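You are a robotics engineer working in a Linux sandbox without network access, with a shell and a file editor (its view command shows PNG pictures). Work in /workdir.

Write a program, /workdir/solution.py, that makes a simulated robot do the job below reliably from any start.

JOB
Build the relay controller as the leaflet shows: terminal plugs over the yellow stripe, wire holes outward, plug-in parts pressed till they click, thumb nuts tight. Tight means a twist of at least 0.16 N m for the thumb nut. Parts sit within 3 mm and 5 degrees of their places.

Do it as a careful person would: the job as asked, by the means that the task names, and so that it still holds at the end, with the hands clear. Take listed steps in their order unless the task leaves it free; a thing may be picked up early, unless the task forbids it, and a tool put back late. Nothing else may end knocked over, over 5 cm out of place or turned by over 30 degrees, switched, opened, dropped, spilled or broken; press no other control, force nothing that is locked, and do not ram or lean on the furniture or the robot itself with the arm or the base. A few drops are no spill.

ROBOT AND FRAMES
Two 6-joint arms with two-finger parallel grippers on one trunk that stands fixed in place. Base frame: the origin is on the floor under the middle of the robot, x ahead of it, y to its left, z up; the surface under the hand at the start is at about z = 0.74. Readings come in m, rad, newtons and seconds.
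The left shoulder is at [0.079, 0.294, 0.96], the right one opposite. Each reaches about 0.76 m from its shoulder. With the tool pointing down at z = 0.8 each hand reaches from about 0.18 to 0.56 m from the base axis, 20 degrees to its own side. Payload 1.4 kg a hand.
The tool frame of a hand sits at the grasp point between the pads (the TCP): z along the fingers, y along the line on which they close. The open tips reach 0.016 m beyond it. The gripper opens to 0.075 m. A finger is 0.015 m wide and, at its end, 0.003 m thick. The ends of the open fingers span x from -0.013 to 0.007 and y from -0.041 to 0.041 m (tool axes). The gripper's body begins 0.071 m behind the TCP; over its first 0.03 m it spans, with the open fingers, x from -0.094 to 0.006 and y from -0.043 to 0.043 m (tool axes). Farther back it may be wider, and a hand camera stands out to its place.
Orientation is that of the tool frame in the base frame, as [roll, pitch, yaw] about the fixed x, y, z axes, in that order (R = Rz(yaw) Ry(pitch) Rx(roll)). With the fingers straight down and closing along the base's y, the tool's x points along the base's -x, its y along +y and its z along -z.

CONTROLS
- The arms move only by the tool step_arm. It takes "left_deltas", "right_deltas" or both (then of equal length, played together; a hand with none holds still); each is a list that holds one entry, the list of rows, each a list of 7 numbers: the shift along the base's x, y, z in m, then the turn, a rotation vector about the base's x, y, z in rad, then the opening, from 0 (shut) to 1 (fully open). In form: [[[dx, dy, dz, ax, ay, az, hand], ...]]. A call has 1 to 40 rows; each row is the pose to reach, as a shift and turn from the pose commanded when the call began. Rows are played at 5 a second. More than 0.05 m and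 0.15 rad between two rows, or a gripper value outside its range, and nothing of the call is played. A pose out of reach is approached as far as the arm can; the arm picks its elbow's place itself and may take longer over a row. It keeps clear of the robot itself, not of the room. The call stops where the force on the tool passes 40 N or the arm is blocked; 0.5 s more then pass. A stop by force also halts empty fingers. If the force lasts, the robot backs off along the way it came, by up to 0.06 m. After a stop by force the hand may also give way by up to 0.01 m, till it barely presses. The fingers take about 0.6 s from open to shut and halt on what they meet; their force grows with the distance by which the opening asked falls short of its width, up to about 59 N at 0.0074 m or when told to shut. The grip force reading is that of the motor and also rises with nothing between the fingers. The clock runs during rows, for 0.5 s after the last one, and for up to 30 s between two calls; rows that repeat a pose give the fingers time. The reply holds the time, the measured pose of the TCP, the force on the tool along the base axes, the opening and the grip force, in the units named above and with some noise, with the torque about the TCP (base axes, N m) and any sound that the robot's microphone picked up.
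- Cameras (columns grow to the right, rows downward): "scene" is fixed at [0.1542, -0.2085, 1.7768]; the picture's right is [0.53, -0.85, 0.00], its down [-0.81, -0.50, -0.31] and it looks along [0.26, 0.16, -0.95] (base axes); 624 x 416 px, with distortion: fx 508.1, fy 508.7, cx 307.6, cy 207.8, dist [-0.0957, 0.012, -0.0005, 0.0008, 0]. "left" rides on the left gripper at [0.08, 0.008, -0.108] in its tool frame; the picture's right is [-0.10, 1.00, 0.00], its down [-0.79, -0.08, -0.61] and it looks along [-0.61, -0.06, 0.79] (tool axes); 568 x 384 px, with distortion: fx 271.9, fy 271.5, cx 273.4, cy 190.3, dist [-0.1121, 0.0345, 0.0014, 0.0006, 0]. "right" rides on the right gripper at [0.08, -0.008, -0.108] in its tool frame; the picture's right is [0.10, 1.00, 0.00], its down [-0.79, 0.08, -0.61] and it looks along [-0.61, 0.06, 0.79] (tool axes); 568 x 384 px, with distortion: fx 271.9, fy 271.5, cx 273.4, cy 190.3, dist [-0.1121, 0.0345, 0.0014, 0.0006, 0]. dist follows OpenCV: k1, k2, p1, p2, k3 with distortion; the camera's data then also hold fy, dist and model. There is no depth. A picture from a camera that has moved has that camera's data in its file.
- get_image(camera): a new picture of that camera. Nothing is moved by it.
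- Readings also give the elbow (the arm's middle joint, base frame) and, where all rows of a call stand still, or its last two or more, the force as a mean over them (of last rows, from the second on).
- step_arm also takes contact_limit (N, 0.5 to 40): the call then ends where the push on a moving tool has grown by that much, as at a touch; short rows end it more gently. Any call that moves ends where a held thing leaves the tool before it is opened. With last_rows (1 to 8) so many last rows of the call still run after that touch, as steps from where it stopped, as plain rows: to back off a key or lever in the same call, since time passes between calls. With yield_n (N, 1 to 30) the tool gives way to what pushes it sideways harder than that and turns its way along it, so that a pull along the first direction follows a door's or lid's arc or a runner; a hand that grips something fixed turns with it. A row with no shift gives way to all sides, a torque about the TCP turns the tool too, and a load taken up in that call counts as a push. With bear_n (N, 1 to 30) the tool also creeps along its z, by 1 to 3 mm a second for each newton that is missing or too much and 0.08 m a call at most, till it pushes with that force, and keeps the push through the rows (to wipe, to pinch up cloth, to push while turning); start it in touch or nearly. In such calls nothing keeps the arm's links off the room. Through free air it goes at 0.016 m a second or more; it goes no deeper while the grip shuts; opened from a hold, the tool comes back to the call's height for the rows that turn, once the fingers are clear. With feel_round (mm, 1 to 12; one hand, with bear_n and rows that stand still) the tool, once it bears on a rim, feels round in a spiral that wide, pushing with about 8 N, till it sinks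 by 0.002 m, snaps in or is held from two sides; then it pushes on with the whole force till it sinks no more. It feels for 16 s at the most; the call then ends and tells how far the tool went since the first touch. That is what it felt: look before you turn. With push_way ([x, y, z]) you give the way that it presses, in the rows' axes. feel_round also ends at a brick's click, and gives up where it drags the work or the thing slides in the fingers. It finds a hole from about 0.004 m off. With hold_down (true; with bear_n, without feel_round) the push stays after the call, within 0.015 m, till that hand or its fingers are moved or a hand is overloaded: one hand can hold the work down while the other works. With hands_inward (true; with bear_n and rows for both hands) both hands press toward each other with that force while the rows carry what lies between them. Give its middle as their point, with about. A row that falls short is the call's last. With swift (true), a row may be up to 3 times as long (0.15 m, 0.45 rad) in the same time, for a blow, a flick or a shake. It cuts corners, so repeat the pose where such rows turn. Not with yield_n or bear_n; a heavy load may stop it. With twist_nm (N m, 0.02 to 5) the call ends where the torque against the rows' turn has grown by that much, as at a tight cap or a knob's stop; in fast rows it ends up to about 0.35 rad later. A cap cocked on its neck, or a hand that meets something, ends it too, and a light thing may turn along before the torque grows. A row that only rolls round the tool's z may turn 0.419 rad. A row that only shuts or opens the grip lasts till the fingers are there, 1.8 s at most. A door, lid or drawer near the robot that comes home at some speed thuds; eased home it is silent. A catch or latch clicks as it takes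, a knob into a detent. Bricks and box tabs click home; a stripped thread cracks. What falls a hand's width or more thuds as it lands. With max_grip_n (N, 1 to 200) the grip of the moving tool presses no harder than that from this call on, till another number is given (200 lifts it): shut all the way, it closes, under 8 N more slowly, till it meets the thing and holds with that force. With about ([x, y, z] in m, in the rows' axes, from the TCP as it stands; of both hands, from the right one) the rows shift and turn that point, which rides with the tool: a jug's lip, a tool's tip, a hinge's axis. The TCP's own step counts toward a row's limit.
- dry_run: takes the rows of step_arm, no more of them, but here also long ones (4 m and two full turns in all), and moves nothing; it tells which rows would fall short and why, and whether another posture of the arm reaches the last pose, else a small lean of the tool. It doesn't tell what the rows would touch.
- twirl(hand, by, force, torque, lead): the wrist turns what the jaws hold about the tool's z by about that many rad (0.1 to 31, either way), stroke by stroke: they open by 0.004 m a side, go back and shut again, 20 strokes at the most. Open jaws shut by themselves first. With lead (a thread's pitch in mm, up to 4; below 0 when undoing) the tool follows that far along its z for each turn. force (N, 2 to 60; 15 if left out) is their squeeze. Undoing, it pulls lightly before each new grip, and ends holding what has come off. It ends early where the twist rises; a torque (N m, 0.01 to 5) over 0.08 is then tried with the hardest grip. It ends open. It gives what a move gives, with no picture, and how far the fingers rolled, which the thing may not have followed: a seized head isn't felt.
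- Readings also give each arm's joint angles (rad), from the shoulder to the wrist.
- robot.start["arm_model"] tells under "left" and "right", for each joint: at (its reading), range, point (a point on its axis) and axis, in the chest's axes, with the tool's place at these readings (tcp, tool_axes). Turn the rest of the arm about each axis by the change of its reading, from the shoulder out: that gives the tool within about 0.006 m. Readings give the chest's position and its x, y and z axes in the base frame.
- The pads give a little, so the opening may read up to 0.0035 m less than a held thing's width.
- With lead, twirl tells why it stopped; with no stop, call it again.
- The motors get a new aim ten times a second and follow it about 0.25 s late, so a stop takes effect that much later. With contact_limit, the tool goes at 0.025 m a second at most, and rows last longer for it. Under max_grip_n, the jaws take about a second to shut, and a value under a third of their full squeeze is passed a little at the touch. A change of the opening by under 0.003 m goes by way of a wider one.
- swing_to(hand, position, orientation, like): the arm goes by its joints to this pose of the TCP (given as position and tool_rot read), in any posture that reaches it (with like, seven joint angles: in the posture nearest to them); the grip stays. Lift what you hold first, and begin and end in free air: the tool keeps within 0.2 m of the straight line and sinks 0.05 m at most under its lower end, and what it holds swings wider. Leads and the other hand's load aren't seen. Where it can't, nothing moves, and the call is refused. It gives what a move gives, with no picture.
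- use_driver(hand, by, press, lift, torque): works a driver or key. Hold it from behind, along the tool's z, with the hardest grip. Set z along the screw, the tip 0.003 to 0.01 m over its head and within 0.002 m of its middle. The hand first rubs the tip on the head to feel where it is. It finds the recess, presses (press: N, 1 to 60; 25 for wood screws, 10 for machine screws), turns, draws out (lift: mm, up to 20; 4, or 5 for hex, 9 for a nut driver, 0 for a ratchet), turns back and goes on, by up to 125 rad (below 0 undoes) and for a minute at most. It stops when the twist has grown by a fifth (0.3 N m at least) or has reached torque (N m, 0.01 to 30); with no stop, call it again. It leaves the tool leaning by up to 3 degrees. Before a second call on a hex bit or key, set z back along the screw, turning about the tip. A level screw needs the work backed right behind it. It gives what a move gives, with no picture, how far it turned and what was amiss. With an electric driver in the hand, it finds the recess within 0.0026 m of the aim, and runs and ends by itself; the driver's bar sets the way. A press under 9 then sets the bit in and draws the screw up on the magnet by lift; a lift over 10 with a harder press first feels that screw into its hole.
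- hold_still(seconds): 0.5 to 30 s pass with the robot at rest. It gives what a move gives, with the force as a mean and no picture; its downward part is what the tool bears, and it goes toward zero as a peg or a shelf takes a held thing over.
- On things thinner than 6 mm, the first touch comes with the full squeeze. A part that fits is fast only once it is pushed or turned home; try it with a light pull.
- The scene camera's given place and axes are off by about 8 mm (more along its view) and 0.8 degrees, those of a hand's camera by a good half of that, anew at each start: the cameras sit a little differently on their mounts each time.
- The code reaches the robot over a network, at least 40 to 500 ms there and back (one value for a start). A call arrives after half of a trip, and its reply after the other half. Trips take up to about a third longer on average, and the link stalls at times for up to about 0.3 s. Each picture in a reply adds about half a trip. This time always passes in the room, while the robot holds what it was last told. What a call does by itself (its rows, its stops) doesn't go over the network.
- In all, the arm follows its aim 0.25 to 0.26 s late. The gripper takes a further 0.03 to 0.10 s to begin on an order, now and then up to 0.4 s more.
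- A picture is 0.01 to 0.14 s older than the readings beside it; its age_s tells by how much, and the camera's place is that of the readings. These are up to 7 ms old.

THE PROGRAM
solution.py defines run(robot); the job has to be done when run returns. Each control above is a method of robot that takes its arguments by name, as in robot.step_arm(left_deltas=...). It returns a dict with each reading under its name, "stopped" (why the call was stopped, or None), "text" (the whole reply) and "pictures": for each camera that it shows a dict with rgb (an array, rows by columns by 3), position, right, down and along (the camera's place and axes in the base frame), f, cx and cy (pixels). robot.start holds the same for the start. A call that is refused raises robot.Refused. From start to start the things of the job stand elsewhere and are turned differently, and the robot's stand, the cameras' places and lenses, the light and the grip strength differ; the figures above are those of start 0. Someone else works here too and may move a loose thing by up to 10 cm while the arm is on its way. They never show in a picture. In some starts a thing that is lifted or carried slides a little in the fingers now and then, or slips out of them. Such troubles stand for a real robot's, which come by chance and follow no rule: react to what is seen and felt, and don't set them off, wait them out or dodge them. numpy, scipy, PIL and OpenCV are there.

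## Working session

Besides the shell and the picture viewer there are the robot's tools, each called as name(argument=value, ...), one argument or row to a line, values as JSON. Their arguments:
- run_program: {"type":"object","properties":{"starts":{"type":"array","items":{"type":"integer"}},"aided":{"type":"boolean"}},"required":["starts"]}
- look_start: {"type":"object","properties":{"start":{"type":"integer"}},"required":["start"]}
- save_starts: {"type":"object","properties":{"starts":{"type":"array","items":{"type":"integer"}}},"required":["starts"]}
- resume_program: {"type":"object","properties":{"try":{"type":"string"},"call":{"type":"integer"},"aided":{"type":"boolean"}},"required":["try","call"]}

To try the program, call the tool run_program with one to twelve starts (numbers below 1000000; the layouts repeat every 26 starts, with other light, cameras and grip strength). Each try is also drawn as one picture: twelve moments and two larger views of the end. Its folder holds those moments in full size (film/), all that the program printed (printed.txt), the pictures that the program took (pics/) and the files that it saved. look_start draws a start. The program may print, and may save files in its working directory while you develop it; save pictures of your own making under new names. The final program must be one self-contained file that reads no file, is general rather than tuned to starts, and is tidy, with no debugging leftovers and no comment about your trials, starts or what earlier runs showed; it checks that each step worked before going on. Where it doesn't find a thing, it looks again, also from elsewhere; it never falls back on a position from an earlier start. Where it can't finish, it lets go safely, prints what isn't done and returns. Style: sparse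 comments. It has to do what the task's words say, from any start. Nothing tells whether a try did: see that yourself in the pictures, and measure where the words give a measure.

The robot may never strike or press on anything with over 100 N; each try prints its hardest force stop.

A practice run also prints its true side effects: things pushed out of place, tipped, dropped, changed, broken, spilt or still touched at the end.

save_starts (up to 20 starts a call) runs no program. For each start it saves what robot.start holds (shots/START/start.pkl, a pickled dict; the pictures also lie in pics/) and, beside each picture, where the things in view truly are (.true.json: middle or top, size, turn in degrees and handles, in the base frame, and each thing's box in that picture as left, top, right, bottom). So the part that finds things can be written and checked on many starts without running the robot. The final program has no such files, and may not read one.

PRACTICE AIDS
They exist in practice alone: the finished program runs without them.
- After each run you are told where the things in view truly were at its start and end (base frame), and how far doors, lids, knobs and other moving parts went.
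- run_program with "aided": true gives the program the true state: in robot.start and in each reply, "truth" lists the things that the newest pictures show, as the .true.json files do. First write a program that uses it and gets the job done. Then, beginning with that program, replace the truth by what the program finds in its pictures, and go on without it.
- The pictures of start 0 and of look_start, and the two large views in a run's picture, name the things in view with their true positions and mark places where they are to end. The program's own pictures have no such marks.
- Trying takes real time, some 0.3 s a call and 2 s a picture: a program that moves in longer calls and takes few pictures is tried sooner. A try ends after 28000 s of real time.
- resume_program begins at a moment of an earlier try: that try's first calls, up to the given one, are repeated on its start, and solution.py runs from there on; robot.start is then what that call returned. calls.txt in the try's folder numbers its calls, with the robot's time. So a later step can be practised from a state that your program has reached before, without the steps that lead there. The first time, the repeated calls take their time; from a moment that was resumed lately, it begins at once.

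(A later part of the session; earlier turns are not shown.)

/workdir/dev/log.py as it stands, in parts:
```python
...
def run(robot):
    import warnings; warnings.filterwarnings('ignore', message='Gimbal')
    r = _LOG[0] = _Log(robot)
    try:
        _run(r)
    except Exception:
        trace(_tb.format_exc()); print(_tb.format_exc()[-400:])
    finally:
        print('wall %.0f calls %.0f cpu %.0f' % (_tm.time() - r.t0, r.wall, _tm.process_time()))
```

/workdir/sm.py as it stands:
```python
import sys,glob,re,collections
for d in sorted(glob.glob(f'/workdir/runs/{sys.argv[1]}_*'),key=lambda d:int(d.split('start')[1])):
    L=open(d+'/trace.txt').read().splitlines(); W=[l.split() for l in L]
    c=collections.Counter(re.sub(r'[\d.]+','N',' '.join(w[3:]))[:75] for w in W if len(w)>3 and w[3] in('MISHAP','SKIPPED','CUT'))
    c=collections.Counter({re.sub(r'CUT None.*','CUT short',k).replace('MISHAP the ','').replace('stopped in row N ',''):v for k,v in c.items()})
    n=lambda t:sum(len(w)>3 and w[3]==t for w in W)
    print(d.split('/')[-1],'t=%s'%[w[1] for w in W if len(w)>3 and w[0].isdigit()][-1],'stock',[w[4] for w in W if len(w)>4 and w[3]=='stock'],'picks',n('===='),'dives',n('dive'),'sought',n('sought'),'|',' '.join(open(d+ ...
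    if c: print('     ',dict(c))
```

run_program(
  starts=[130,132,133,136,137,139,142,143,146,147,150,151],
)

```text
start 130: the program ran to its end; ended at 1583 s after 948 calls; force stops 0; side effects: rc nut0 is still touched; picture: runs/019_start130/film.png
truly, at the start (base frame, m): short spacer middle [0.463, -0.242, 0.754], turned 123.0 degrees; long spacer middle [0.238, -0.048, 0.759], turned -54.0 degrees; short spacer middle [0.499, -0.149, 0.754], turned -11.0 degrees; long spacer middle [0.442, -0.313, 0.767], turned -42.0 degrees; short spacer middle [0.539, -0.111, 0.754], turned 79.0 degrees; long spacer middle [0.243, -0.197, 0.759], turned -44.0 degrees; short spacer middle [0.565, -0.162, 0.746], turned -2.0 degrees; long spacer middle [0.608, -0.339, 0.759], turned -75.0 degrees; main board middle [0.381, 0.374, 0.761], turned 174.0 degrees; clear cover middle [0.332, -0.25, 0.767], turned -90.0 degrees; plug-in relay middle [0.677, 0.229, 0.755], turned 83.0 degrees; plug-in relay middle [0.457, 0.206, 0.763], turned -5.0 degrees; plug-in relay middle [0.574, 0.088, 0.75], turned 0.0 degrees; green terminal plug middle [0.484, 0.078, 0.758], turned -27.0 degrees; orange terminal plug middle [0.533, -0.058, 0.758], turned -33.0 degrees; processor module middle [0.624, 0.273, 0.749], turned -14.0 degrees
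truly, at the end (base frame, m): short spacer middle [0.398, -0.085, 0.759], turned -31.0 degrees; long spacer middle [0.295, 0.075, 0.785], turned 23.0 degrees; short spacer middle [0.294, 0.074, 0.759], turned 3.0 degrees; long spacer middle [0.294, -0.086, 0.785], turned 24.0 degrees; short spacer middle [0.294, -0.085, 0.759], turned -151.0 degrees; long spacer middle [0.399, -0.085, 0.785], turned -138.0 degrees; long spacer middle [0.4, 0.074, 0.785], turned -24.0 degrees; main board middle [0.347, -0.005, 0.778], turned -90.0 degrees; clear cover middle [0.346, -0.006, 0.815], turned -90.0 degrees; plug-in relay middle [0.384, -0.045, 0.785], turned 90.0 degrees; plug-in relay middle [0.385, 0.035, 0.785], turned 90.0 degrees; plug-in relay middle [0.385, -0.005, 0.785], turned -90.0 degrees; green terminal plug middle [0.298, 0.023, 0.78], turned -90.0 degrees; orange terminal plug middle [0.297, -0.035, 0.78], turned -90.0 degrees; processor module middle [0.343, 0.052, 0.779], turned -90.0 degrees; thumb nut middle [0.399, -0.086, 0.817], turned -125.0 degrees
^^^^^^^^^^^^^^^^^^^^^^^^^^^^^^^^^^^^^^^^^^^^
  File "solution.py", line 1080, in call
    self.take(getattr(self.robot, name)(**arguments))
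              ~~~~~~~~~~~~~~~~~~~~~~~~~^^^^^^^^^^^^^
  File "solution.py", line 2276, in call
    if _tm.time() - self.t0 > 3400: raise RuntimeError('wall cutoff')
                                    ^^^^^^^^^^^^^^^^^^^^^^^^^^^^^^^^^
RuntimeError: wall cutoff

wall 3414 calls 3353 cpu 59

start 132: the program ran to its end; ended at 1610 s after 893 calls; force stops 0; side effects: none; picture: runs/019_start132/film.png
truly, at the start (base frame, m): short spacer middle [0.479, -0.028, 0.754], turned 28.0 degrees; long spacer middle [0.523, 0.043, 0.767], turned 141.0 degrees; short spacer middle [0.447, 0.115, 0.754], turned 77.0 degrees; long spacer middle [0.49, -0.233, 0.767], turned -28.0 degrees; short spacer middle [0.532, 0.077, 0.754], turned -70.0 degrees; long spacer middle [0.415, -0.113, 0.767], turned -19.0 degrees; short spacer middle [0.603, -0.266, 0.746], turned 129.0 degrees; long spacer middle [0.474, -0.092, 0.767], turned 179.0 degrees; main board middle [0.341, 0.416, 0.763], turned 122.0 degrees; clear cover middle [0.353, -0.294, 0.764], turned 53.0 degrees; plug-in relay middle [0.454, 0.165, 0.763], turned -26.0 degrees; plug-in relay middle [0.576, -0.039, 0.755], turned -14.0 degrees; plug-in relay middle [0.225, 0.232, 0.755], turned 149.0 degrees; green terminal plug middle [0.489, 0.366, 0.758], turned 57.0 degrees; orange terminal plug middle [0.53, -0.008, 0.758], turned 75.0 degrees; processor module middle [0.541, 0.212, 0.757], turned -109.0 degrees
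truly, at the end (base frame, m): long spacer middle [0.4, 0.125, 0.785], turned -69.0 degrees; long spacer middle [0.399, -0.034, 0.785], turned -2.0 degrees; long spacer middle [0.295, 0.126, 0.785], turned -157.0 degrees; main board middle [0.347, 0.045, 0.778], turned -90.0 degrees; clear cover middle [0.348, 0.046, 0.815], turned 90.0 degrees; plug-in relay middle [0.385, 0.085, 0.785], turned -90.0 degrees; plug-in relay middle [0.384, 0.005, 0.785], turned 89.0 degrees; plug-in relay middle [0.385, 0.045, 0.785], turned 89.0 degrees; green terminal plug middle [0.298, 0.074, 0.78], turned -90.0 degrees; orange terminal plug middle [0.297, 0.016, 0.78], turned -90.0 degrees; processor module middle [0.343, 0.102, 0.779], turned -91.0 degrees; thumb nut middle [0.4, 0.125, 0.815], turned 165.0 degrees; thumb nut middle [0.294, -0.035, 0.815], turned -179.0 degrees; thumb nut middle [0.295, 0.125, 0.815], turned -110.0 degrees; thumb nut middle [0.325, -0.203, 0.755], turned -82.0 degrees; chassis plate middle [0.347, 0.045, 0.782], turned -90.0 degrees
lution.py", line 1210, in picture
    picture, before = self.robot.get_image(camera=self.hand)["pictures"][self.hand], self.reading
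                      ~~~~~~~~~~~~~~~~~~~~^^^^^^^^^^^^^^^^^^
  File "solution.py", line 2276, in call
    if _tm.time() - self.t0 > 3400: raise RuntimeError('wall cutoff')
                                    ^^^^^^^^^^^^^^^^^^^^^^^^^^^^^^^^^
RuntimeError: wall cutoff

wall 3400 calls 3338 cpu 60

start 133: the program ran to its end; ended at 1472 s after 936 calls; force stops 0; side effects: rc nut1 is still touched; picture: runs/019_start133/film.png
truly, at the start (base frame, m): short spacer middle [0.499, 0.096, 0.754], turned -52.0 degrees; long spacer middle [0.515, -0.157, 0.767], turned 105.0 degrees; short spacer middle [0.552, -0.383, 0.754], turned -40.0 degrees; long spacer middle [0.35, -0.164, 0.767], turned -77.0 degrees; short spacer middle [0.562, -0.137, 0.754], turned -109.0 degrees; long spacer middle [0.689, -0.298, 0.759], turned 14.0 degrees; short spacer middle [0.288, -0.167, 0.746], turned -7.0 degrees; long spacer middle [0.61, -0.41, 0.759], turned -108.0 degrees; main board middle [0.382, 0.24, 0.769], turned -90.0 degrees; clear cover middle [0.389, -0.294, 0.767], turned 72.0 degrees; plug-in relay middle [0.563, 0.319, 0.763], turned 26.0 degrees; plug-in relay middle [0.48, 0.29, 0.763], turned -90.0 degrees; plug-in relay middle [0.62, -0.107, 0.758], turned -109.0 degrees; green terminal plug middle [0.659, 0.335, 0.75], turned -14.0 degrees; orange terminal plug middle [0.515, 0.41, 0.752], turned 82.0 degrees; processor module middle [0.492, 0.148, 0.757], turned 71.0 degrees
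truly, at the end (base frame, m): long spacer middle [0.449, -0.085, 0.785], turned -83.0 degrees; short spacer middle [0.345, -0.085, 0.759], turned -175.0 degrees; long spacer middle [0.344, -0.085, 0.785], turned -67.0 degrees; short spacer middle [0.45, -0.086, 0.759], turned 70.0 degrees; long spacer middle [0.45, 0.075, 0.785], turned 64.0 degrees; long spacer middle [0.345, 0.075, 0.785], turned 106.0 degrees; main board middle [0.397, -0.005, 0.778], turned -90.0 degrees; clear cover middle [0.397, -0.006, 0.815], turned 90.0 degrees; plug-in relay middle [0.435, -0.005, 0.785], turned -90.0 degrees; plug-in relay middle [0.435, 0.035, 0.785], turned -90.0 degrees; plug-in relay middle [0.435, -0.045, 0.785], turned -91.0 degrees; green terminal plug middle [0.348, 0.023, 0.78], turned -90.0 degrees; orange terminal plug middle [0.348, -0.035, 0.78], turned -90.0 degrees; processor module middle [0.393, 0.052, 0.779], turned -90.0 degrees; thumb nut middle [0.344, -0.085, 0.815], turned 126.0 degrees; thumb nut middle [0.45, 0.075, 0.817], turned 143.0 degrees
^^^^^^^^^^^^^^^^^^^^^^^^^^^^^^^^^^^^^^^^^^^^
  File "solution.py", line 1080, in call
    self.take(getattr(self.robot, name)(**arguments))
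              ~~~~~~~~~~~~~~~~~~~~~~~~~^^^^^^^^^^^^^
  File "solution.py", line 2276, in call
    if _tm.time() - self.t0 > 3400: raise RuntimeError('wall cutoff')
                                    ^^^^^^^^^^^^^^^^^^^^^^^^^^^^^^^^^
RuntimeError: wall cutoff

wall 3420 calls 3351 cpu 64

start 136: the program ran to its end; ended at 1551 s after 921 calls; force stops 0; side effects: rc nut2 is still touched; picture: runs/019_start136/film.png
truly, at the start (base frame, m): short spacer middle [0.452, -0.286, 0.754], turned 40.0 degrees; long spacer middle [0.57, 0.224, 0.759], turned 20.0 degrees; short spacer middle [0.239, -0.165, 0.746], turned 90.0 degrees; long spacer middle [0.486, 0.0, 0.767], turned -112.0 degrees; short spacer middle [0.531, 0.01, 0.754], turned -47.0 degrees; long spacer middle [0.515, -0.305, 0.767], turned -147.0 degrees; short spacer middle [0.381, -0.323, 0.754], turned 104.0 degrees; long spacer middle [0.547, -0.094, 0.767], turned -151.0 degrees; main board middle [0.326, 0.387, 0.766], turned 4.0 degrees; clear cover middle [0.332, -0.2, 0.767], turned -90.0 degrees; plug-in relay middle [0.255, 0.243, 0.763], turned 147.0 degrees; plug-in relay middle [0.586, 0.328, 0.755], turned -112.0 degrees; plug-in relay middle [0.349, 0.223, 0.763], turned -83.0 degrees; green terminal plug middle [0.523, 0.28, 0.758], turned -64.0 degrees; orange terminal plug middle [0.571, 0.058, 0.747], turned -118.0 degrees; processor module middle [0.466, 0.439, 0.756], turned -131.0 degrees
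truly, at the end (base frame, m): short spacer middle [0.399, -0.034, 0.759], turned 156.0 degrees; long spacer middle [0.294, 0.124, 0.785], turned 169.0 degrees; long spacer middle [0.4, -0.034, 0.785], turned -114.0 degrees; long spacer middle [0.294, -0.035, 0.785], turned -89.0 degrees; short spacer middle [0.294, -0.035, 0.759], turned -112.0 degrees; long spacer middle [0.399, 0.125, 0.785], turned -122.0 degrees; main board middle [0.346, 0.045, 0.778], turned -90.0 degrees; clear cover middle [0.346, 0.045, 0.815], turned -90.0 degrees; plug-in relay middle [0.384, 0.045, 0.785], turned 90.0 degrees; plug-in relay middle [0.384, 0.005, 0.785], turned -90.0 degrees; plug-in relay middle [0.384, 0.085, 0.785], turned -90.0 degrees; green terminal plug middle [0.297, 0.073, 0.78], turned -90.0 degrees; orange terminal plug middle [0.297, 0.015, 0.78], turned -90.0 degrees; processor module middle [0.342, 0.102, 0.779], turned -90.0 degrees; thumb nut middle [0.399, -0.035, 0.815], turned -13.0 degrees; thumb nut middle [0.294, 0.125, 0.815], turned -84.0 degrees
^^^^^^^^^^^^^^^^^^^^^^^^^^^^^^^^^^^^^^^^^^^^
  File "solution.py", line 1080, in call
    self.take(getattr(self.robot, name)(**arguments))
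              ~~~~~~~~~~~~~~~~~~~~~~~~~^^^^^^^^^^^^^
  File "solution.py", line 2276, in call
    if _tm.time() - self.t0 > 3400: raise RuntimeError('wall cutoff')
                                    ^^^^^^^^^^^^^^^^^^^^^^^^^^^^^^^^^
RuntimeError: wall cutoff

wall 3405 calls 3347 cpu 55

start 137: the program ran to its end; ended at 1732 s after 1089 calls; force stops 0; side effects: rc nut1 is still touched; picture: runs/019_start137/film.png
truly, at the start (base frame, m): short spacer middle [0.573, -0.217, 0.746], turned -82.0 degrees; long spacer middle [0.236, -0.282, 0.759], turned -28.0 degrees; short spacer middle [0.232, -0.171, 0.746], turned -85.0 degrees; long spacer middle [0.54, -0.105, 0.767], turned 114.0 degrees; short spacer middle [0.544, -0.191, 0.754], turned -82.0 degrees; long spacer middle [0.447, -0.528, 0.767], turned -103.0 degrees; short spacer middle [0.47, -0.273, 0.754], turned -177.0 degrees; long spacer middle [0.461, -0.237, 0.767], turned 28.0 degrees; main board middle [0.295, 0.105, 0.769], turned -107.0 degrees; clear cover middle [0.288, -0.458, 0.767], turned -84.0 degrees; plug-in relay middle [0.404, 0.264, 0.75], turned 24.0 degrees; plug-in relay middle [0.491, -0.049, 0.763], turned 161.0 degrees; plug-in relay middle [0.443, 0.213, 0.763], turned 177.0 degrees; green terminal plug middle [0.435, 0.126, 0.758], turned 108.0 degrees; orange terminal plug middle [0.489, 0.191, 0.758], turned 138.0 degrees; processor module middle [0.469, 0.033, 0.757], turned -116.0 degrees
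truly, at the end (base frame, m): short spacer middle [0.295, -0.075, 0.759], turned 22.0 degrees; long spacer middle [0.294, -0.234, 0.785], turned 157.0 degrees; short spacer middle [0.399, -0.075, 0.759], turned 128.0 degrees; long spacer middle [0.295, -0.075, 0.785], turned 171.0 degrees; long spacer middle [0.399, -0.235, 0.785], turned -157.0 degrees; main board middle [0.347, -0.155, 0.778], turned -90.0 degrees; clear cover middle [0.347, -0.154, 0.815], turned 90.0 degrees; plug-in relay middle [0.385, -0.155, 0.785], turned 90.0 degrees; plug-in relay middle [0.384, -0.195, 0.785], turned -90.0 degrees; plug-in relay middle [0.385, -0.115, 0.785], turned 90.0 degrees; green terminal plug middle [0.298, -0.127, 0.78], turned -90.0 degrees; orange terminal plug middle [0.298, -0.185, 0.78], turned -90.0 degrees; processor module middle [0.343, -0.098, 0.779], turned -90.0 degrees; thumb nut middle [0.399, -0.075, 0.815], turned 51.0 degrees; thumb nut middle [0.294, -0.235, 0.82], turned 53.0 degrees; thumb nut middle [0.399, -0.235, 0.815], turned 142.0 degrees
^^^^^^^^^^^^^^^^^^^^^^^^^^^^^^^^^^^^^^^^^^^^
  File "solution.py", line 1080, in call
    self.take(getattr(self.robot, name)(**arguments))
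              ~~~~~~~~~~~~~~~~~~~~~~~~~^^^^^^^^^^^^^
  File "solution.py", line 2276, in call
    if _tm.time() - self.t0 > 3400: raise RuntimeError('wall cutoff')
                                    ^^^^^^^^^^^^^^^^^^^^^^^^^^^^^^^^^
RuntimeError: wall cutoff

wall 3430 calls 3354 cpu 75

start 139: the program ran to its end; ended at 1462 s after 923 calls; force stops 0; side effects: none; picture: runs/019_start139/film.png
truly, at the start (base frame, m): short spacer middle [0.573, -0.255, 0.746], turned -6.0 degrees; long spacer middle [0.699, -0.361, 0.759], turned 150.0 degrees; short spacer middle [0.413, -0.195, 0.754], turned -148.0 degrees; long spacer middle [0.564, -0.069, 0.759], turned -89.0 degrees; short spacer middle [0.24, -0.351, 0.746], turned 167.0 degrees; long spacer middle [0.565, -0.36, 0.759], turned 69.0 degrees; short spacer middle [0.623, -0.331, 0.746], turned -164.0 degrees; long spacer middle [0.488, -0.4, 0.767], turned -27.0 degrees; main board middle [0.37, 0.33, 0.762], turned 138.0 degrees; clear cover middle [0.347, -0.319, 0.767], turned -101.0 degrees; plug-in relay middle [0.515, 0.286, 0.763], turned 174.0 degrees; plug-in relay middle [0.622, 0.189, 0.755], turned -21.0 degrees; plug-in relay middle [0.403, 0.107, 0.763], turned 100.0 degrees; green terminal plug middle [0.548, 0.206, 0.758], turned 106.0 degrees; orange terminal plug middle [0.545, -0.019, 0.758], turned -70.0 degrees; processor module middle [0.234, -0.113, 0.753], turned 165.0 degrees
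truly, at the end (base frame, m): long spacer middle [0.4, 0.025, 0.785], turned 137.0 degrees; long spacer middle [0.294, 0.026, 0.785], turned -31.0 degrees; long spacer middle [0.399, -0.135, 0.785], turned -170.0 degrees; main board middle [0.347, -0.055, 0.778], turned -90.0 degrees; clear cover middle [0.347, -0.055, 0.815], turned -90.0 degrees; plug-in relay middle [0.385, -0.055, 0.785], turned 90.0 degrees; plug-in relay middle [0.385, -0.095, 0.785], turned -90.0 degrees; plug-in relay middle [0.385, -0.015, 0.785], turned 90.0 degrees; green terminal plug middle [0.298, -0.027, 0.78], turned -90.0 degrees; processor module middle [0.343, 0.002, 0.779], turned -90.0 degrees; thumb nut middle [0.399, 0.025, 0.815], turned 52.0 degrees; thumb nut middle [0.399, -0.135, 0.815], turned -167.0 degrees; thumb nut middle [0.294, 0.025, 0.815], turned 166.0 degrees; chassis plate middle [0.347, -0.055, 0.782], turned -90.0 degrees; controller kit board middle [0.402, -0.055, 0.748], turned -90.0 degrees; label feeder middle [0.32, 0.722, 0.777], turned 180.0 degrees
lution.py", line 1210, in picture
    picture, before = self.robot.get_image(camera=self.hand)["pictures"][self.hand], self.reading
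                      ~~~~~~~~~~~~~~~~~~~~^^^^^^^^^^^^^^^^^^
  File "solution.py", line 2276, in call
    if _tm.time() - self.t0 > 3400: raise RuntimeError('wall cutoff')
                                    ^^^^^^^^^^^^^^^^^^^^^^^^^^^^^^^^^
RuntimeError: wall cutoff

wall 3405 calls 3332 cpu 59

start 142: the program ran to its end; ended at 2057 s after 1332 calls; force stops 0; side effects: none; picture: runs/019_start142/film.png
truly, at the start (base frame, m): short spacer middle [0.682, -0.357, 0.746], turned 166.0 degrees; long spacer middle [0.55, -0.01, 0.767], turned 137.0 degrees; long spacer middle [0.534, -0.458, 0.767], turned 175.0 degrees; long spacer middle [0.601, -0.417, 0.767], turned 109.0 degrees; short spacer middle [0.627, -0.192, 0.746], turned -78.0 degrees; long spacer middle [0.477, -0.483, 0.767], turned -34.0 degrees; main board middle [0.337, 0.179, 0.769], turned -102.0 degrees; clear cover middle [0.363, -0.385, 0.767], turned 89.0 degrees; plug-in relay middle [0.477, 0.151, 0.763], turned 38.0 degrees; plug-in relay middle [0.275, 0.021, 0.75], turned 129.0 degrees; plug-in relay middle [0.657, 0.231, 0.755], turned 9.0 degrees; green terminal plug middle [0.554, 0.046, 0.758], turned 13.0 degrees; orange terminal plug middle [0.584, 0.265, 0.758], turned 30.0 degrees; processor module middle [0.536, 0.099, 0.757], turned -82.0 degrees; thumb nut middle [0.57, -0.084, 0.755], turned -122.0 degrees; thumb nut middle [0.395, -0.245, 0.755], turned -15.0 degrees
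truly, at the end (base frame, m): long spacer middle [0.55, -0.01, 0.767], turned 137.0 degrees; short spacer middle [0.345, -0.025, 0.759], turned 60.0 degrees; long spacer middle [0.345, -0.024, 0.786], turned 171.0 degrees; short spacer middle [0.344, -0.185, 0.759], turned 125.0 degrees; long spacer middle [0.45, -0.185, 0.786], turned -65.0 degrees; long spacer middle [0.344, -0.184, 0.786], turned -154.0 degrees; main board middle [0.398, -0.104, 0.778], turned -90.0 degrees; clear cover middle [0.363, -0.385, 0.767], turned 89.0 degrees; plug-in relay middle [0.436, -0.065, 0.785], turned 90.0 degrees; plug-in relay middle [0.436, -0.145, 0.785], turned 90.0 degrees; plug-in relay middle [0.436, -0.105, 0.785], turned -90.0 degrees; green terminal plug middle [0.349, -0.076, 0.78], turned -90.0 degrees; orange terminal plug middle [0.349, -0.134, 0.78], turned -90.0 degrees; processor module middle [0.394, -0.047, 0.779], turned -90.0 degrees; thumb nut middle [0.57, -0.084, 0.755], turned -122.0 degrees; thumb nut middle [0.395, -0.245, 0.755], turned -15.0 degrees
 return "fall short" not in self.robot.dry_run(**{self.hand + "_deltas": [rows.tolist()]})["text"]
                               ~~~~~~~~~~~~~~~~~~^^^^^^^^^^^^^^^^^^^^^^^^^^^^^^^^^^^^^^^^^^^^
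  File "solution.py", line 2276, in call
    if _tm.time() - self.t0 > 3400: raise RuntimeError('wall cutoff')
                                    ^^^^^^^^^^^^^^^^^^^^^^^^^^^^^^^^^
RuntimeError: wall cutoff

wall 3402 calls 3051 cpu 338

start 143: the program ran to its end; ended at 1385 s after 919 calls; force stops 0; side effects: none; picture: runs/019_start143/film.png
truly, at the start (base frame, m): short spacer middle [0.575, 0.002, 0.746], turned 176.0 degrees; long spacer middle [0.442, -0.087, 0.767], turned -71.0 degrees; short spacer middle [0.401, -0.412, 0.754], turned -6.0 degrees; long spacer middle [0.541, -0.102, 0.767], turned 0.0 degrees; short spacer middle [0.48, -0.406, 0.754], turned 169.0 degrees; long spacer middle [0.564, -0.041, 0.759], turned -140.0 degrees; short spacer middle [0.589, -0.298, 0.746], turned 96.0 degrees; long spacer middle [0.501, -0.254, 0.767], turned -140.0 degrees; main board middle [0.308, 0.148, 0.769], turned 0.0 degrees; clear cover middle [0.316, -0.32, 0.767], turned 174.0 degrees; plug-in relay middle [0.491, 0.186, 0.763], turned -21.0 degrees; plug-in relay middle [0.571, 0.249, 0.755], turned 85.0 degrees; plug-in relay middle [0.512, 0.25, 0.763], turned 22.0 degrees; green terminal plug middle [0.469, 0.324, 0.758], turned 1.0 degrees; orange terminal plug middle [0.569, 0.098, 0.75], turned -25.0 degrees; processor module middle [0.56, -0.197, 0.755], turned -118.0 degrees
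truly, at the end (base frame, m): long spacer middle [0.399, -0.135, 0.785], turned -66.0 degrees; short spacer middle [0.399, -0.134, 0.759], turned 35.0 degrees; long spacer middle [0.296, 0.026, 0.785], turned 40.0 degrees; short spacer middle [0.295, -0.134, 0.759], turned -22.0 degrees; long spacer middle [0.4, 0.026, 0.785], turned -127.0 degrees; long spacer middle [0.294, -0.134, 0.785], turned -3.0 degrees; main board middle [0.348, -0.054, 0.778], turned -90.0 degrees; clear cover middle [0.348, -0.054, 0.815], turned 90.0 degrees; plug-in relay middle [0.386, -0.054, 0.785], turned -90.0 degrees; plug-in relay middle [0.386, -0.094, 0.785], turned 90.0 degrees; plug-in relay middle [0.386, -0.014, 0.785], turned 90.0 degrees; green terminal plug middle [0.299, -0.026, 0.78], turned -90.0 degrees; orange terminal plug middle [0.299, -0.084, 0.78], turned -90.0 degrees; processor module middle [0.344, 0.003, 0.779], turned -90.0 degrees; thumb nut middle [0.295, -0.134, 0.815], turned -48.0 degrees; thumb nut middle [0.4, -0.135, 0.815], turned -114.0 degrees
The controller is built.
wall 3389 calls 3328 cpu 54

start 146: the program ran to its end; ended at 1493 s after 904 calls; force stops 0; side effects: rc nut1 is still touched; picture: runs/019_start146/film.png
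truly, at the start (base frame, m): short spacer middle [0.555, -0.405, 0.754], turned -151.0 degrees; long spacer middle [0.651, -0.115, 0.767], turned 142.0 degrees; short spacer middle [0.692, -0.414, 0.746], turned 74.0 degrees; long spacer middle [0.551, -0.128, 0.767], turned 27.0 degrees; short spacer middle [0.339, -0.292, 0.746], turned -58.0 degrees; long spacer middle [0.338, -0.191, 0.759], turned 66.0 degrees; short spacer middle [0.589, -0.318, 0.754], turned 33.0 degrees; long spacer middle [0.588, -0.393, 0.767], turned 0.0 degrees; main board middle [0.416, 0.257, 0.768], turned -91.0 degrees; clear cover middle [0.432, -0.3, 0.767], turned -90.0 degrees; plug-in relay middle [0.666, 0.22, 0.755], turned 11.0 degrees; plug-in relay middle [0.641, -0.03, 0.763], turned -160.0 degrees; plug-in relay middle [0.55, 0.334, 0.763], turned -104.0 degrees; green terminal plug middle [0.646, 0.01, 0.758], turned -14.0 degrees; orange terminal plug middle [0.606, 0.329, 0.758], turned 12.0 degrees; processor module middle [0.665, 0.174, 0.754], turned -99.0 degrees
truly, at the end (base frame, m): short spacer middle [0.393, -0.135, 0.759], turned 7.0 degrees; long spacer middle [0.5, 0.024, 0.785], turned 141.0 degrees; long spacer middle [0.395, 0.025, 0.785], turned 42.0 degrees; long spacer middle [0.394, -0.135, 0.785], turned 64.0 degrees; short spacer middle [0.499, -0.135, 0.759], turned -81.0 degrees; long spacer middle [0.499, -0.136, 0.785], turned 15.0 degrees; main board middle [0.447, -0.055, 0.778], turned -91.0 degrees; clear cover middle [0.446, -0.056, 0.815], turned -90.0 degrees; plug-in relay middle [0.485, -0.056, 0.785], turned -90.0 degrees; plug-in relay middle [0.485, -0.096, 0.785], turned -90.0 degrees; plug-in relay middle [0.486, -0.016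, 0.785], turned -90.0 degrees; processor module middle [0.444, 0.002, 0.779], turned -91.0 degrees; thumb nut middle [0.499, -0.136, 0.815], turned -102.0 degrees; thumb nut middle [0.5, 0.024, 0.816], turned -41.0 degrees; thumb nut middle [0.395, 0.025, 0.815], turned 33.0 degrees; thumb nut middle [0.394, -0.135, 0.815], turned 162.0 degrees
^^^^^^^^^^^^^^^^^^^^^^^^^^^^^^^^^^^^^^^^^^^^
  File "solution.py", line 1080, in call
    self.take(getattr(self.robot, name)(**arguments))
              ~~~~~~~~~~~~~~~~~~~~~~~~~^^^^^^^^^^^^^
  File "solution.py", line 2276, in call
    if _tm.time() - self.t0 > 3400: raise RuntimeError('wall cutoff')
                                    ^^^^^^^^^^^^^^^^^^^^^^^^^^^^^^^^^
RuntimeError: wall cutoff

wall 3409 calls 3347 cpu 50

start 147: the program ran to its end; ended at 1616 s after 948 calls; force stops 0; side effects: rc nut0 is still touched; picture: runs/019_start147/film.png
truly, at the start (base frame, m): short spacer middle [0.536, -0.183, 0.754], turned 45.0 degrees; long spacer middle [0.543, -0.116, 0.767], turned -47.0 degrees; short spacer middle [0.542, -0.502, 0.746], turned 180.0 degrees; long spacer middle [0.449, -0.342, 0.767], turned 138.0 degrees; short spacer middle [0.564, -0.322, 0.746], turned 66.0 degrees; long spacer middle [0.465, -0.39, 0.767], turned 26.0 degrees; short spacer middle [0.457, -0.494, 0.754], turned 2.0 degrees; long spacer middle [0.333, -0.288, 0.767], turned 118.0 degrees; main board middle [0.308, 0.109, 0.769], turned 97.0 degrees; clear cover middle [0.32, -0.445, 0.763], turned -132.0 degrees; plug-in relay middle [0.423, 0.32, 0.754], turned -174.0 degrees; plug-in relay middle [0.436, 0.22, 0.763], turned -98.0 degrees; plug-in relay middle [0.427, 0.071, 0.763], turned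 101.0 degrees; green terminal plug middle [0.531, 0.245, 0.758], turned 113.0 degrees; orange terminal plug middle [0.651, 0.155, 0.75], turned -12.0 degrees; processor module middle [0.234, -0.123, 0.753], turned -93.0 degrees
truly, at the end (base frame, m): long spacer middle [0.398, -0.026, 0.785], turned 174.0 degrees; short spacer middle [0.293, -0.025, 0.759], turned 75.0 degrees; long spacer middle [0.294, -0.185, 0.785], turned -175.0 degrees; short spacer middle [0.399, -0.025, 0.759], turned 114.0 degrees; long spacer middle [0.293, -0.026, 0.785], turned -78.0 degrees; long spacer middle [0.399, -0.186, 0.785], turned 7.0 degrees; main board middle [0.345, -0.105, 0.778], turned -90.0 degrees; clear cover middle [0.345, -0.105, 0.815], turned -90.0 degrees; plug-in relay middle [0.383, -0.105, 0.785], turned 90.0 degrees; plug-in relay middle [0.383, -0.065, 0.785], turned -90.0 degrees; plug-in relay middle [0.383, -0.145, 0.785], turned 90.0 degrees; green terminal plug middle [0.296, -0.077, 0.78], turned -91.0 degrees; orange terminal plug middle [0.296, -0.135, 0.78], turned -90.0 degrees; processor module middle [0.341, -0.048, 0.779], turned -90.0 degrees; thumb nut middle [0.399, -0.026, 0.82], turned 123.0 degrees; thumb nut middle [0.294, -0.186, 0.815], turned -138.0 degrees
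^^^^^^^^^^^^^^^^^^^^^^^^^^^^^^^^^^^^^^^^^^^^
  File "solution.py", line 1080, in call
    self.take(getattr(self.robot, name)(**arguments))
              ~~~~~~~~~~~~~~~~~~~~~~~~~^^^^^^^^^^^^^
  File "solution.py", line 2276, in call
    if _tm.time() - self.t0 > 3400: raise RuntimeError('wall cutoff')
                                    ^^^^^^^^^^^^^^^^^^^^^^^^^^^^^^^^^
RuntimeError: wall cutoff

wall 3433 calls 3367 cpu 64

start 150: the program ran to its end; ended at 1577 s after 880 calls; force stops 0; side effects: rc nut1 is still touched; picture: runs/019_start150/film.png
truly, at the start (base frame, m): short spacer middle [0.466, -0.187, 0.754], turned -60.0 degrees; long spacer middle [0.548, 0.075, 0.767], turned 166.0 degrees; short spacer middle [0.536, -0.431, 0.754], turned -134.0 degrees; long spacer middle [0.594, -0.04, 0.767], turned 97.0 degrees; short spacer middle [0.484, -0.266, 0.754], turned -75.0 degrees; long spacer middle [0.686, -0.376, 0.759], turned -170.0 degrees; short spacer middle [0.61, -0.369, 0.746], turned -89.0 degrees; long spacer middle [0.57, -0.241, 0.767], turned 48.0 degrees; main board middle [0.382, 0.19, 0.769], turned -90.0 degrees; clear cover middle [0.382, -0.3, 0.767], turned -90.0 degrees; plug-in relay middle [0.619, 0.173, 0.759], turned -77.0 degrees; plug-in relay middle [0.28, 0.089, 0.755], turned -114.0 degrees; plug-in relay middle [0.561, 0.006, 0.763], turned 154.0 degrees; green terminal plug middle [0.547, 0.31, 0.758], turned -50.0 degrees; orange terminal plug middle [0.649, 0.285, 0.75], turned -80.0 degrees; processor module middle [0.49, 0.261, 0.757], turned 28.0 degrees
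truly, at the end (base frame, m): long spacer middle [0.345, 0.024, 0.785], turned -10.0 degrees; long spacer middle [0.45, -0.136, 0.785], turned 117.0 degrees; long spacer middle [0.45, 0.024, 0.785], turned -142.0 degrees; long spacer middle [0.344, -0.135, 0.785], turned -112.0 degrees; main board middle [0.398, -0.055, 0.778], turned -90.0 degrees; clear cover middle [0.397, -0.055, 0.815], turned -90.0 degrees; plug-in relay middle [0.436, -0.055, 0.785], turned -90.0 degrees; plug-in relay middle [0.436, -0.095, 0.785], turned -90.0 degrees; plug-in relay middle [0.436, -0.015, 0.785], turned 90.0 degrees; green terminal plug middle [0.349, -0.027, 0.78], turned -90.0 degrees; orange terminal plug middle [0.349, -0.085, 0.78], turned -90.0 degrees; processor module middle [0.394, 0.002, 0.779], turned -90.0 degrees; thumb nut middle [0.345, 0.024, 0.815], turned 39.0 degrees; thumb nut middle [0.449, -0.136, 0.816], turned 136.0 degrees; thumb nut middle [0.344, -0.136, 0.815], turned 19.0 degrees; thumb nut middle [0.626, 0.09, 0.747], turned -77.0 degrees
^^^^^^^^^^^^^^^^^^^^^^^^^^^^^^^^^^^^^^^^^^^^
  File "solution.py", line 1080, in call
    self.take(getattr(self.robot, name)(**arguments))
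              ~~~~~~~~~~~~~~~~~~~~~~~~~^^^^^^^^^^^^^
  File "solution.py", line 2276, in call
    if _tm.time() - self.t0 > 3400: raise RuntimeError('wall cutoff')
                                    ^^^^^^^^^^^^^^^^^^^^^^^^^^^^^^^^^
RuntimeError: wall cutoff

wall 3403 calls 3341 cpu 56

start 151: the program ran to its end; ended at 1558 s after 881 calls; force stops 0; side effects: none; picture: runs/019_start151/film.png
truly, at the start (base frame, m): short spacer middle [0.282, -0.266, 0.746], turned -16.0 degrees; long spacer middle [0.506, -0.352, 0.767], turned 82.0 degrees; short spacer middle [0.627, -0.25, 0.746], turned 168.0 degrees; long spacer middle [0.283, -0.17, 0.759], turned -169.0 degrees; short spacer middle [0.522, -0.448, 0.754], turned 65.0 degrees; long spacer middle [0.551, -0.188, 0.767], turned 72.0 degrees; short spacer middle [0.645, -0.388, 0.746], turned -134.0 degrees; long spacer middle [0.613, -0.072, 0.759], turned -62.0 degrees; main board middle [0.359, 0.247, 0.765], turned 92.0 degrees; clear cover middle [0.382, -0.35, 0.767], turned -90.0 degrees; plug-in relay middle [0.53, -0.085, 0.763], turned -42.0 degrees; plug-in relay middle [0.525, 0.195, 0.763], turned -62.0 degrees; plug-in relay middle [0.575, 0.298, 0.755], turned -94.0 degrees; green terminal plug middle [0.528, 0.039, 0.758], turned 106.0 degrees; orange terminal plug middle [0.47, 0.255, 0.758], turned -108.0 degrees; processor module middle [0.599, -0.15, 0.757], turned -59.0 degrees
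truly, at the end (base frame, m): short spacer middle [0.346, -0.184, 0.759], turned -58.0 degrees; long spacer middle [0.346, -0.185, 0.786], turned -54.0 degrees; short spacer middle [0.45, -0.185, 0.759], turned -25.0 degrees; long spacer middle [0.346, -0.024, 0.786], turned -158.0 degrees; short spacer middle [0.346, -0.024, 0.759], turned -171.0 degrees; long spacer middle [0.451, -0.185, 0.786], turned 91.0 degrees; long spacer middle [0.511, -0.281, 0.767], turned 112.0 degrees; main board middle [0.398, -0.105, 0.778], turned -90.0 degrees; clear cover middle [0.382, -0.35, 0.767], turned -90.0 degrees; plug-in relay middle [0.436, -0.145, 0.785], turned -90.0 degrees; plug-in relay middle [0.441, -0.034, 0.782], turned 63.0 degrees; plug-in relay middle [0.436, -0.105, 0.785], turned -90.0 degrees; green terminal plug middle [0.35, -0.077, 0.78], turned -90.0 degrees; orange terminal plug middle [0.349, -0.135, 0.78], turned -90.0 degrees; processor module middle [0.395, -0.048, 0.779], turned -90.0 degrees; thumb nut middle [0.615, 0.259, 0.747], turned -173.0 degrees
 return "fall short" not in self.robot.dry_run(**{self.hand + "_deltas": [rows.tolist()]})["text"]
                               ~~~~~~~~~~~~~~~~~~^^^^^^^^^^^^^^^^^^^^^^^^^^^^^^^^^^^^^^^^^^^^
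  File "solution.py", line 2276, in call
    if _tm.time() - self.t0 > 3400: raise RuntimeError('wall cutoff')
                                    ^^^^^^^^^^^^^^^^^^^^^^^^^^^^^^^^^
RuntimeError: wall cutoff

wall 3401 calls 3339 cpu 54
```

```bash
cd /workdir && sed -i "s/if _tm.time() - self.t0 > 3400: raise RuntimeError('wall cutoff')/if self.n > 1500 or _tm.time() - self.t0 > 5400: raise RuntimeError('cutoff')/; s/print(_tb.format_exc()\[-400:\])/print(_tb.format_exc()[-60:])/" dev/log.py && python sm.py 019 | sed 's/|.*wall/wall/' | cut -c1-260; grep -h " stays " runs/019_*/trace.txt | awk '{printf "%.2f ", $5}' | tr ' ' '\n' | sort -n | tr '\n' ' '; grep -c wedged runs/019_*/trace.txt | tr '\n' ' '
```

```text
019_start130 t=1582.6 stock ['20'] picks 24 dives 22 sought 1 wall 3414 calls 3353 cpu 59
      {'CUT short': 2}
019_start132 t=1610.1 stock ['20'] picks 23 dives 19 sought 0 wall 3400 calls 3338 cpu 60
019_start133 t=1472.3 stock ['20'] picks 25 dives 23 sought 0 wall 3420 calls 3351 cpu 64
      {"relay isn't where it was": 1, "long spacer isn't where it was": 1}
019_start136 t=1550.9 stock ['20'] picks 22 dives 22 sought 1 wall 3405 calls 3347 cpu 55
019_start137 t=1732.4 stock ['20'] picks 32 dives 20 sought 3 wall 3430 calls 3354 cpu 75
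      {"fingers don't get round the short spacer": 1, "relay isn't where it was": 1, 'CUT short': 1, 'right arm was held up: None': 3, 'left arm was held up: None': 1, "thumb nut isn't in the fingers": 2, "trunk is in the right arm's way": 1, "fingers don't ge
019_start139 t=1462.1 stock ['20'] picks 23 dives 20 sought 0 wall 3405 calls 3332 cpu 59
019_start142 t=2056.7 stock ['20'] picks 27 dives 23 sought 13 wall 3402 calls 3051 cpu 338
      {"long spacer isn't in the fingers": 7, "fingers can't get at the long spacer": 32, "long spacer isn't where it was": 2, 'CUT short': 1, 'left arm was held up: None': 1}
019_start143 t=1381.3 stock ['20'] picks 22 dives 20 sought 1 wall 3389 calls 3328 cpu 54
019_start146 t=1493.1 stock ['20'] picks 21 dives 26 sought 1 wall 3409 calls 3347 cpu 50
      {"short spacer isn't where it was": 1}
019_start147 t=1616.2 stock ['20'] picks 27 dives 22 sought 2 wall 3433 calls 3367 cpu 64
      {"short spacer isn't in the fingers": 1, "processor module isn't where it was": 1, "trunk is in the left arm's way": 1, "thumb nut isn't where it was": 1}
019_start150 t=1576.6 stock ['20'] picks 22 dives 24 sought 1 wall 3403 calls 3341 cpu 56
      {"orange plug isn't in the fingers": 1}
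019_start151 t=1557.6 stock ['20'] picks 19 dives 50 sought 1 wall 3401 calls 3339 cpu 54
0.07 0.08 0.10 0.11 0.12 0.13 0.14 0.14 0.14 0.14 0.15 0.16 0.16 0.17 0.17 0.17 0.17 0.17 0.18 0.18 0.18 0.18 0.18 0.18 0.18 0.19 0.19 0.19 0.19 0.19 0.19 0.20 0.20 0.20 0.20 0.21 0.21 0.21 0.21 0.21 0.21 0.21 0.21 0.21 0.21 0.22 0.22 0.22 0.22 0.23 0.23 0.23 0.23 0.23 0.23 0.23 0.23 0.23 0.23 0.23 0.23 0.24 0.24 0.24 0.24 0.24 0.24 0.25 0.25 0.25 0.25 0.25 0.26 0.26 0.26 0.26 0.26 0.26 0.26 0.27 0.27 0.27 0.27 0.28 0.28 0.28 0.28 0.29 0.29 0.29 0.29 0.29 0.30 0.30 0.30 0.30 0.31 0.31 0.31 0.32 0.32 0.33 0.33 0.33 0.34 0.34 0.34 0.35 0.35 0.35 0.35 0.36 0.36 0.36 0.37 0.37 0.38 0.38 0.39 0.39 0.39 0.39 0.40 0.41 0.41 0.47 0.47 0.49 0.50 0.54 0.55 0.59 0.60 0.61 0.64 0.66 0.67 0.69 0.72 0.90 0.95 runs/019_start130/trace.txt:0 runs/019_start132/trace.txt:0 runs/019_start133/trace.txt:0 runs/019_start136/trace.txt:0 runs/019_start137/trace.txt:0 runs/019_start139/trace.txt:0 runs/019_start142/trace.txt:0 runs/019_start143/trace.txt:0 runs/019_start146/trace.txt:0 runs/019_start147/trace.txt:0 runs/019_start150/trace.txt:0 runs/019_start151/trace.txt:0 
```

```bash
cd /workdir && grep -n -A200 "==== relay" runs/019_start151/trace.txt | grep -v -E " (screw|back|track|miss|down|lowered) " | sed 's/^[0-9]*[-:]//' | sed -n 22,100p | cut -c1-150
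```

```text
 296  475.1 336 inspect relay 2 0.453 0.371 <177.5 404.9 -8.0 | 0.0 -0.0 177.1>
 296  475.1 336 ==== relay left 2.995 0.011 <177.5 404.9 -8.0 | 0.0 -0.0 177.1> <173.0 405.1 20.8 | -180.0 30.0 177.1>
 305  489.9 341 gripped 19.200 20.100
 306  489.9 347 sense 0.334 0.417 True [-0.2 -0.1 0.2 -0.0 0.8 0.0] <179.1 403.5 -8.0 | 0.0 -0.9 176.3>
 306  489.9 347 goal <38.0 0.0 21.6 | 0.0 0.0 180.0> 2.254 <-22.0 152.0 0.0 | 0.0 0.0 135.0> 5.076
 309  494.9 350 sense 0.677 0.420 False [-0.1 0.0 -0.1 0.0 -0.2 0.0] <34.5 -2.5 48.0 | 0.5 0.2 179.6>
 311  498.3 352 sense 0.655 0.275 False [-0.3 -0.0 0.2 0.0 -1.5 0.0] <37.2 -4.2 37.9 | 0.5 1.6 179.7>
 311  498.3 352 over [-0.8 -4.2 9.9 -0.5 -1.6 -0.3]
 312  501.8 352 dive 0 [0.0 0.0] [0.0 0.0] [0.5 -0.4 -4.1]
 313  504.9 352 press 10 [0.2 -0.7 0.1 -0.1 -0.1 0.1] heard: snap
 321  517.4 363 inspect orange plug 2 1.159 0.112 <73.2 359.7 0.0 | -0.0 -0.0 -18.4>
 324  522.7 366 inspect orange plug 3 1.195 0.204 <73.2 359.7 0.0 | -0.0 -0.0 -18.3>
 324  522.7 366 ==== orange plug left 1.933 0.011 <73.2 359.7 0.0 | -0.0 -0.0 -18.3> <70.3 360.6 25.5 | -180.0 20.0 161.7>
 333  538.2 371 gripped 23.100 23.800
 334  538.2 376 sense 0.762 1.166 True [-0.3 0.1 -0.3 -0.0 0.2 -0.0] <73.0 359.1 0.0 | -0.0 0.3 -17.7>
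 334  538.2 376 goal <-49.5 -30.0 21.6 | 0.0 0.0 0.0> 1.568 <-22.0 152.0 0.0 | -0.0 0.0 -45.0> 4.559
 337  543.3 379 sense 0.592 0.887 False [-0.2 -0.2 -0.1 -0.0 -0.9 -0.0] <-50.5 -30.6 47.4 | -0.5 -0.9 -0.1>
 339  546.8 382 sense 0.595 0.905 False [-0.0 -0.0 0.0 0.0 -0.2 0.0] <-50.4 -30.6 35.9 | -0.2 -0.1 -0.3>
 339  546.8 382 over [-0.9 -0.6 7.9 -0.2 -0.1 -0.3]
 340  549.7 382 dive 0 [0.0 0.0] [0.0 0.0] [0.5 0.1 -5.3]
 341  552.8 382 press 10 [-0.5 -0.7 0.9 0.0 -0.2 -0.1] heard: snap
 349  563.7 392 inspect green plug 2 1.371 0.335 <131.1 144.0 0.0 | -0.0 0.0 -163.4>
 349  563.7 392 ==== green plug left 5.359 0.011 <131.1 144.0 0.0 | -0.0 0.0 -163.4> <130.3 147.0 25.5 | 180.0 20.0 106.6>
 357  578.8 397 gripped 13.800 14.800
 358  578.8 402 sense 0.590 0.975 True [-0.8 0.0 -0.6 0.0 -0.7 -0.0] <133.7 144.7 0.0 | 0.5 0.0 -163.3>
 358  578.8 402 goal None inf <-22.0 152.0 0.0 | -0.0 0.0 -135.0> 4.552
 361  582.7 405 sense 0.678 0.984 False [-0.1 0.0 -0.0 -0.0 -0.3 -0.1] <-22.6 153.1 19.3 | -0.3 -0.1 -134.8>
 362  585.3 405 set [-1.5 0.3 -0.3 0.2 0.2 -0.1]
 370  598.0 414 inspect green plug 2 1.112 0.158 <-22.3 152.3 0.0 | 0.0 -0.0 -135.6>
 370  598.0 414 ==== green plug right 0.218 0.011 <-22.3 152.3 0.0 | 0.0 -0.0 -135.6> <-22.3 152.3 26.0 | -180.0 0.0 134.4>
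 382  618.6 423 gripped 14.000 14.800
 383  618.6 428 sense 0.684 0.998 True [0.6 -0.1 -1.1 -0.0 -0.0 0.1] <-22.6 151.8 -0.0 | -0.1 0.2 -135.1>
 383  618.6 428 goal <-49.5 28.0 21.6 | 0.0 0.0 0.0> 0.123 <90.0 -328.0 0.0 | 0.0 0.0 -15.0> 4.291
 386  625.3 431 sense 0.585 0.564 False [-0.0 0.1 0.3 -0.0 -0.2 0.1] <-48.6 28.9 46.1 | -0.1 -0.2 0.2>
 388  628.6 433 sense 0.569 0.781 False [-0.0 0.1 -0.1 -0.0 -0.1 0.1] <-49.2 27.9 35.3 | -0.0 -0.1 -0.0>
 388  628.6 433 over [0.3 -0.1 7.3 -0.0 -0.1 -0.0]
 389  631.4 433 dive 0 [0.0 0.0] [0.0 0.0] [-1.1 0.6 -5.3]
 390  634.5 433 press 10 [-1.2 0.6 0.9 0.1 0.0 0.1] heard: snap
 398  645.3 444 inspect processor module 2 0.929 0.525 <202.3 -44.5 0.0 | 0.0 -0.0 31.3>
 398  645.3 444 ==== processor module right 1.564 0.011 <202.3 -44.5 0.0 | 0.0 -0.0 31.3> <199.7 -46.1 24.5 | 180.0 20.0 -148.7>
 406  659.0 449 gripped 25.000 25.800
 407  659.0 453 sense 0.622 0.708 True [-0.6 -0.0 -0.8 -0.0 -0.1 -0.0] <202.4 -44.1 0.0 | -0.1 -0.1 30.8>
 407  659.0 453 goal <-4.0 57.0 21.6 | 0.0 0.0 0.0> 0.748 <90.0 -328.0 0.0 | -0.0 0.0 -90.0> 4.660
 410  663.5 456 sense 0.674 0.693 False [-0.0 -0.1 0.0 -0.0 -0.2 -0.1] <-3.1 57.0 46.3 | 0.2 -0.3 0.1>
 412  666.9 458 sense 0.650 0.620 False [-0.2 0.0 -0.2 -0.0 -0.6 -0.1] <-4.4 56.1 33.6 | -0.1 -0.5 0.2>
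 412  666.9 458 over [-0.4 -0.9 5.6 -0.1 -0.5 0.2]
 413  669.7 458 dive 0 [0.0 0.0] [0.0 0.0] [1.6 -1.4 -6.3]
 414  672.8 458 press 10 [1.9 -1.5 0.3 0.0 -0.2 -0.2] heard: snap
 422  685.0 469 inspect long spacer 2 1.214 1.510 <109.6 -246.8 0.0 | 0.0 -0.0 163.5>
 422  685.0 469 ==== long spacer right 0.160 0.011 <109.6 -246.8 0.0 | 0.0 -0.0 163.5> <109.6 -246.8 34.0 | 180.0 0.0 -91.5>
 431  698.5 474 gripped 11.700 12.800
 432  698.5 479 sense 0.719 0.853 True [0.7 -0.0 -0.1 -0.0 0.2 0.0] <110.6 -247.0 0.0 | 0.3 0.2 163.6>
 432  698.5 479 goal <-52.5 -80.0 18.6 | 0.0 0.0 30.0> 0.076 <114.0 -224.0 0.0 | 0.0 0.0 165.0> 4.316
 435  705.3 482 sense 0.606 0.789 False [0.1 0.1 0.0 -0.0 0.2 0.0] <-53.6 -78.8 83.6 | 0.7 0.1 29.9>
 437  708.7 484 sense 0.601 0.955 False [0.0 -0.0 -0.0 -0.0 0.0 0.0] <-52.8 -79.5 74.3 | -0.0 -0.2 30.0>
 437  708.7 484 over [-0.3 0.5 7.3 0.1 -0.2 0.0]
 438  711.5 484 dive 0 [0.0 0.0] [0.0 0.0] [-0.1 -1.3 -9.6]
 441  714.7 489 sense 0.565 0.586 False [0.0 -0.0 -0.2 -0.0 0.1 0.0] <-53.0 -80.2 18.6 | 0.3 0.0 30.2>
 442  717.0 489 stays 0.271 [-0.8 -0.9 2.9] [-10.1 -4.2 3.0] 11.700 
 451  730.6 499 inspect long spacer 2 1.196 1.519 <-113.8 -65.0 -8.0 | 0.0 -0.0 18.9>
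 451  730.6 499 ==== long spacer right 0.219 0.011 <-113.8 -65.0 -8.0 | 0.0 -0.0 18.9> <-113.8 -65.0 26.0 | 180.0 0.0 123.9>
 461  749.0 504 gripped 11.400 12.800
 462  749.0 511 sense 0.580 0.693 True [0.3 -0.2 0.1 -0.0 0.3 0.0] <-114.9 -65.5 -8.0 | 0.3 0.1 18.7>
 462  749.0 511 goal <-52.5 80.0 18.6 | 0.0 0.0 30.0> 0.131 <-22.0 152.0 0.0 | 0.0 0.0 -135.0> 4.333
 465  753.0 514 sense 0.712 0.805 False [0.1 0.1 -0.1 0.0 0.3 -0.0] <-54.4 81.2 83.8 | 0.4 0.1 29.7>
 467  756.5 516 sense 0.759 0.835 False [-0.1 -0.0 -0.0 0.0 -0.2 0.0] <-53.0 79.7 72.6 | -0.4 0.1 30.0>
 467  756.5 516 over [-0.5 -0.3 5.6 -0.4 -0.1 0.0]
 468  759.2 516 dive 0 [0.0 0.0] [0.0 0.0] [0.4 -0.8 -8.9]
 471  762.6 520 sense 0.722 0.548 False [0.2 -0.0 -0.2 0.0 0.6 -0.0] <-52.7 80.3 18.2 | 0.6 0.3 29.9>
 472  765.0 520 stays 0.189 [-1.2 1.3 1.2] [-6.4 8.9 3.0] 11.400 
 481  778.3 530 inspect long spacer 2 1.251 1.499 <153.7 -82.2 0.0 | 0.0 -0.0 -154.3>
 481  778.3 530 ==== long spacer right 0.412 0.011 <153.7 -82.2 0.0 | 0.0 -0.0 -154.3> <153.6 -83.0 34.0 | -180.0 -5.0 85.7>
 491  796.7 535 gripped 11.400 12.800
 492  796.7 542 sense 0.700 1.042 True [-0.1 -0.1 0.0 -0.0 0.2 -0.0] <153.3 -82.4 0.0 | -0.3 0.1 -154.3>
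 492  796.7 542 goal <52.5 -80.0 18.6 | 0.0 0.0 -135.0> 0.170 <114.0 -224.0 0.0 | -0.0 -0.0 30.0> 4.394
 495  800.7 545 sense 0.642 0.943 False [0.0 0.0 0.1 -0.0 0.1 -0.0] <52.8 -82.4 82.2 | -0.2 -0.4 -135.4>
 497  804.2 547 sense 0.650 0.997 False [0.1 -0.1 0.1 0.0 0.2 0.0] <52.8 -79.8 74.2 | 0.0 0.2 -135.1>
 497  804.2 547 over [0.3 0.2 7.2 0.1 -0.1 -0.1]
 498  807.0 547 dive 0 [0.0 0.0] [0.0 0.0] [-1.0 -1.0 -9.0]
```

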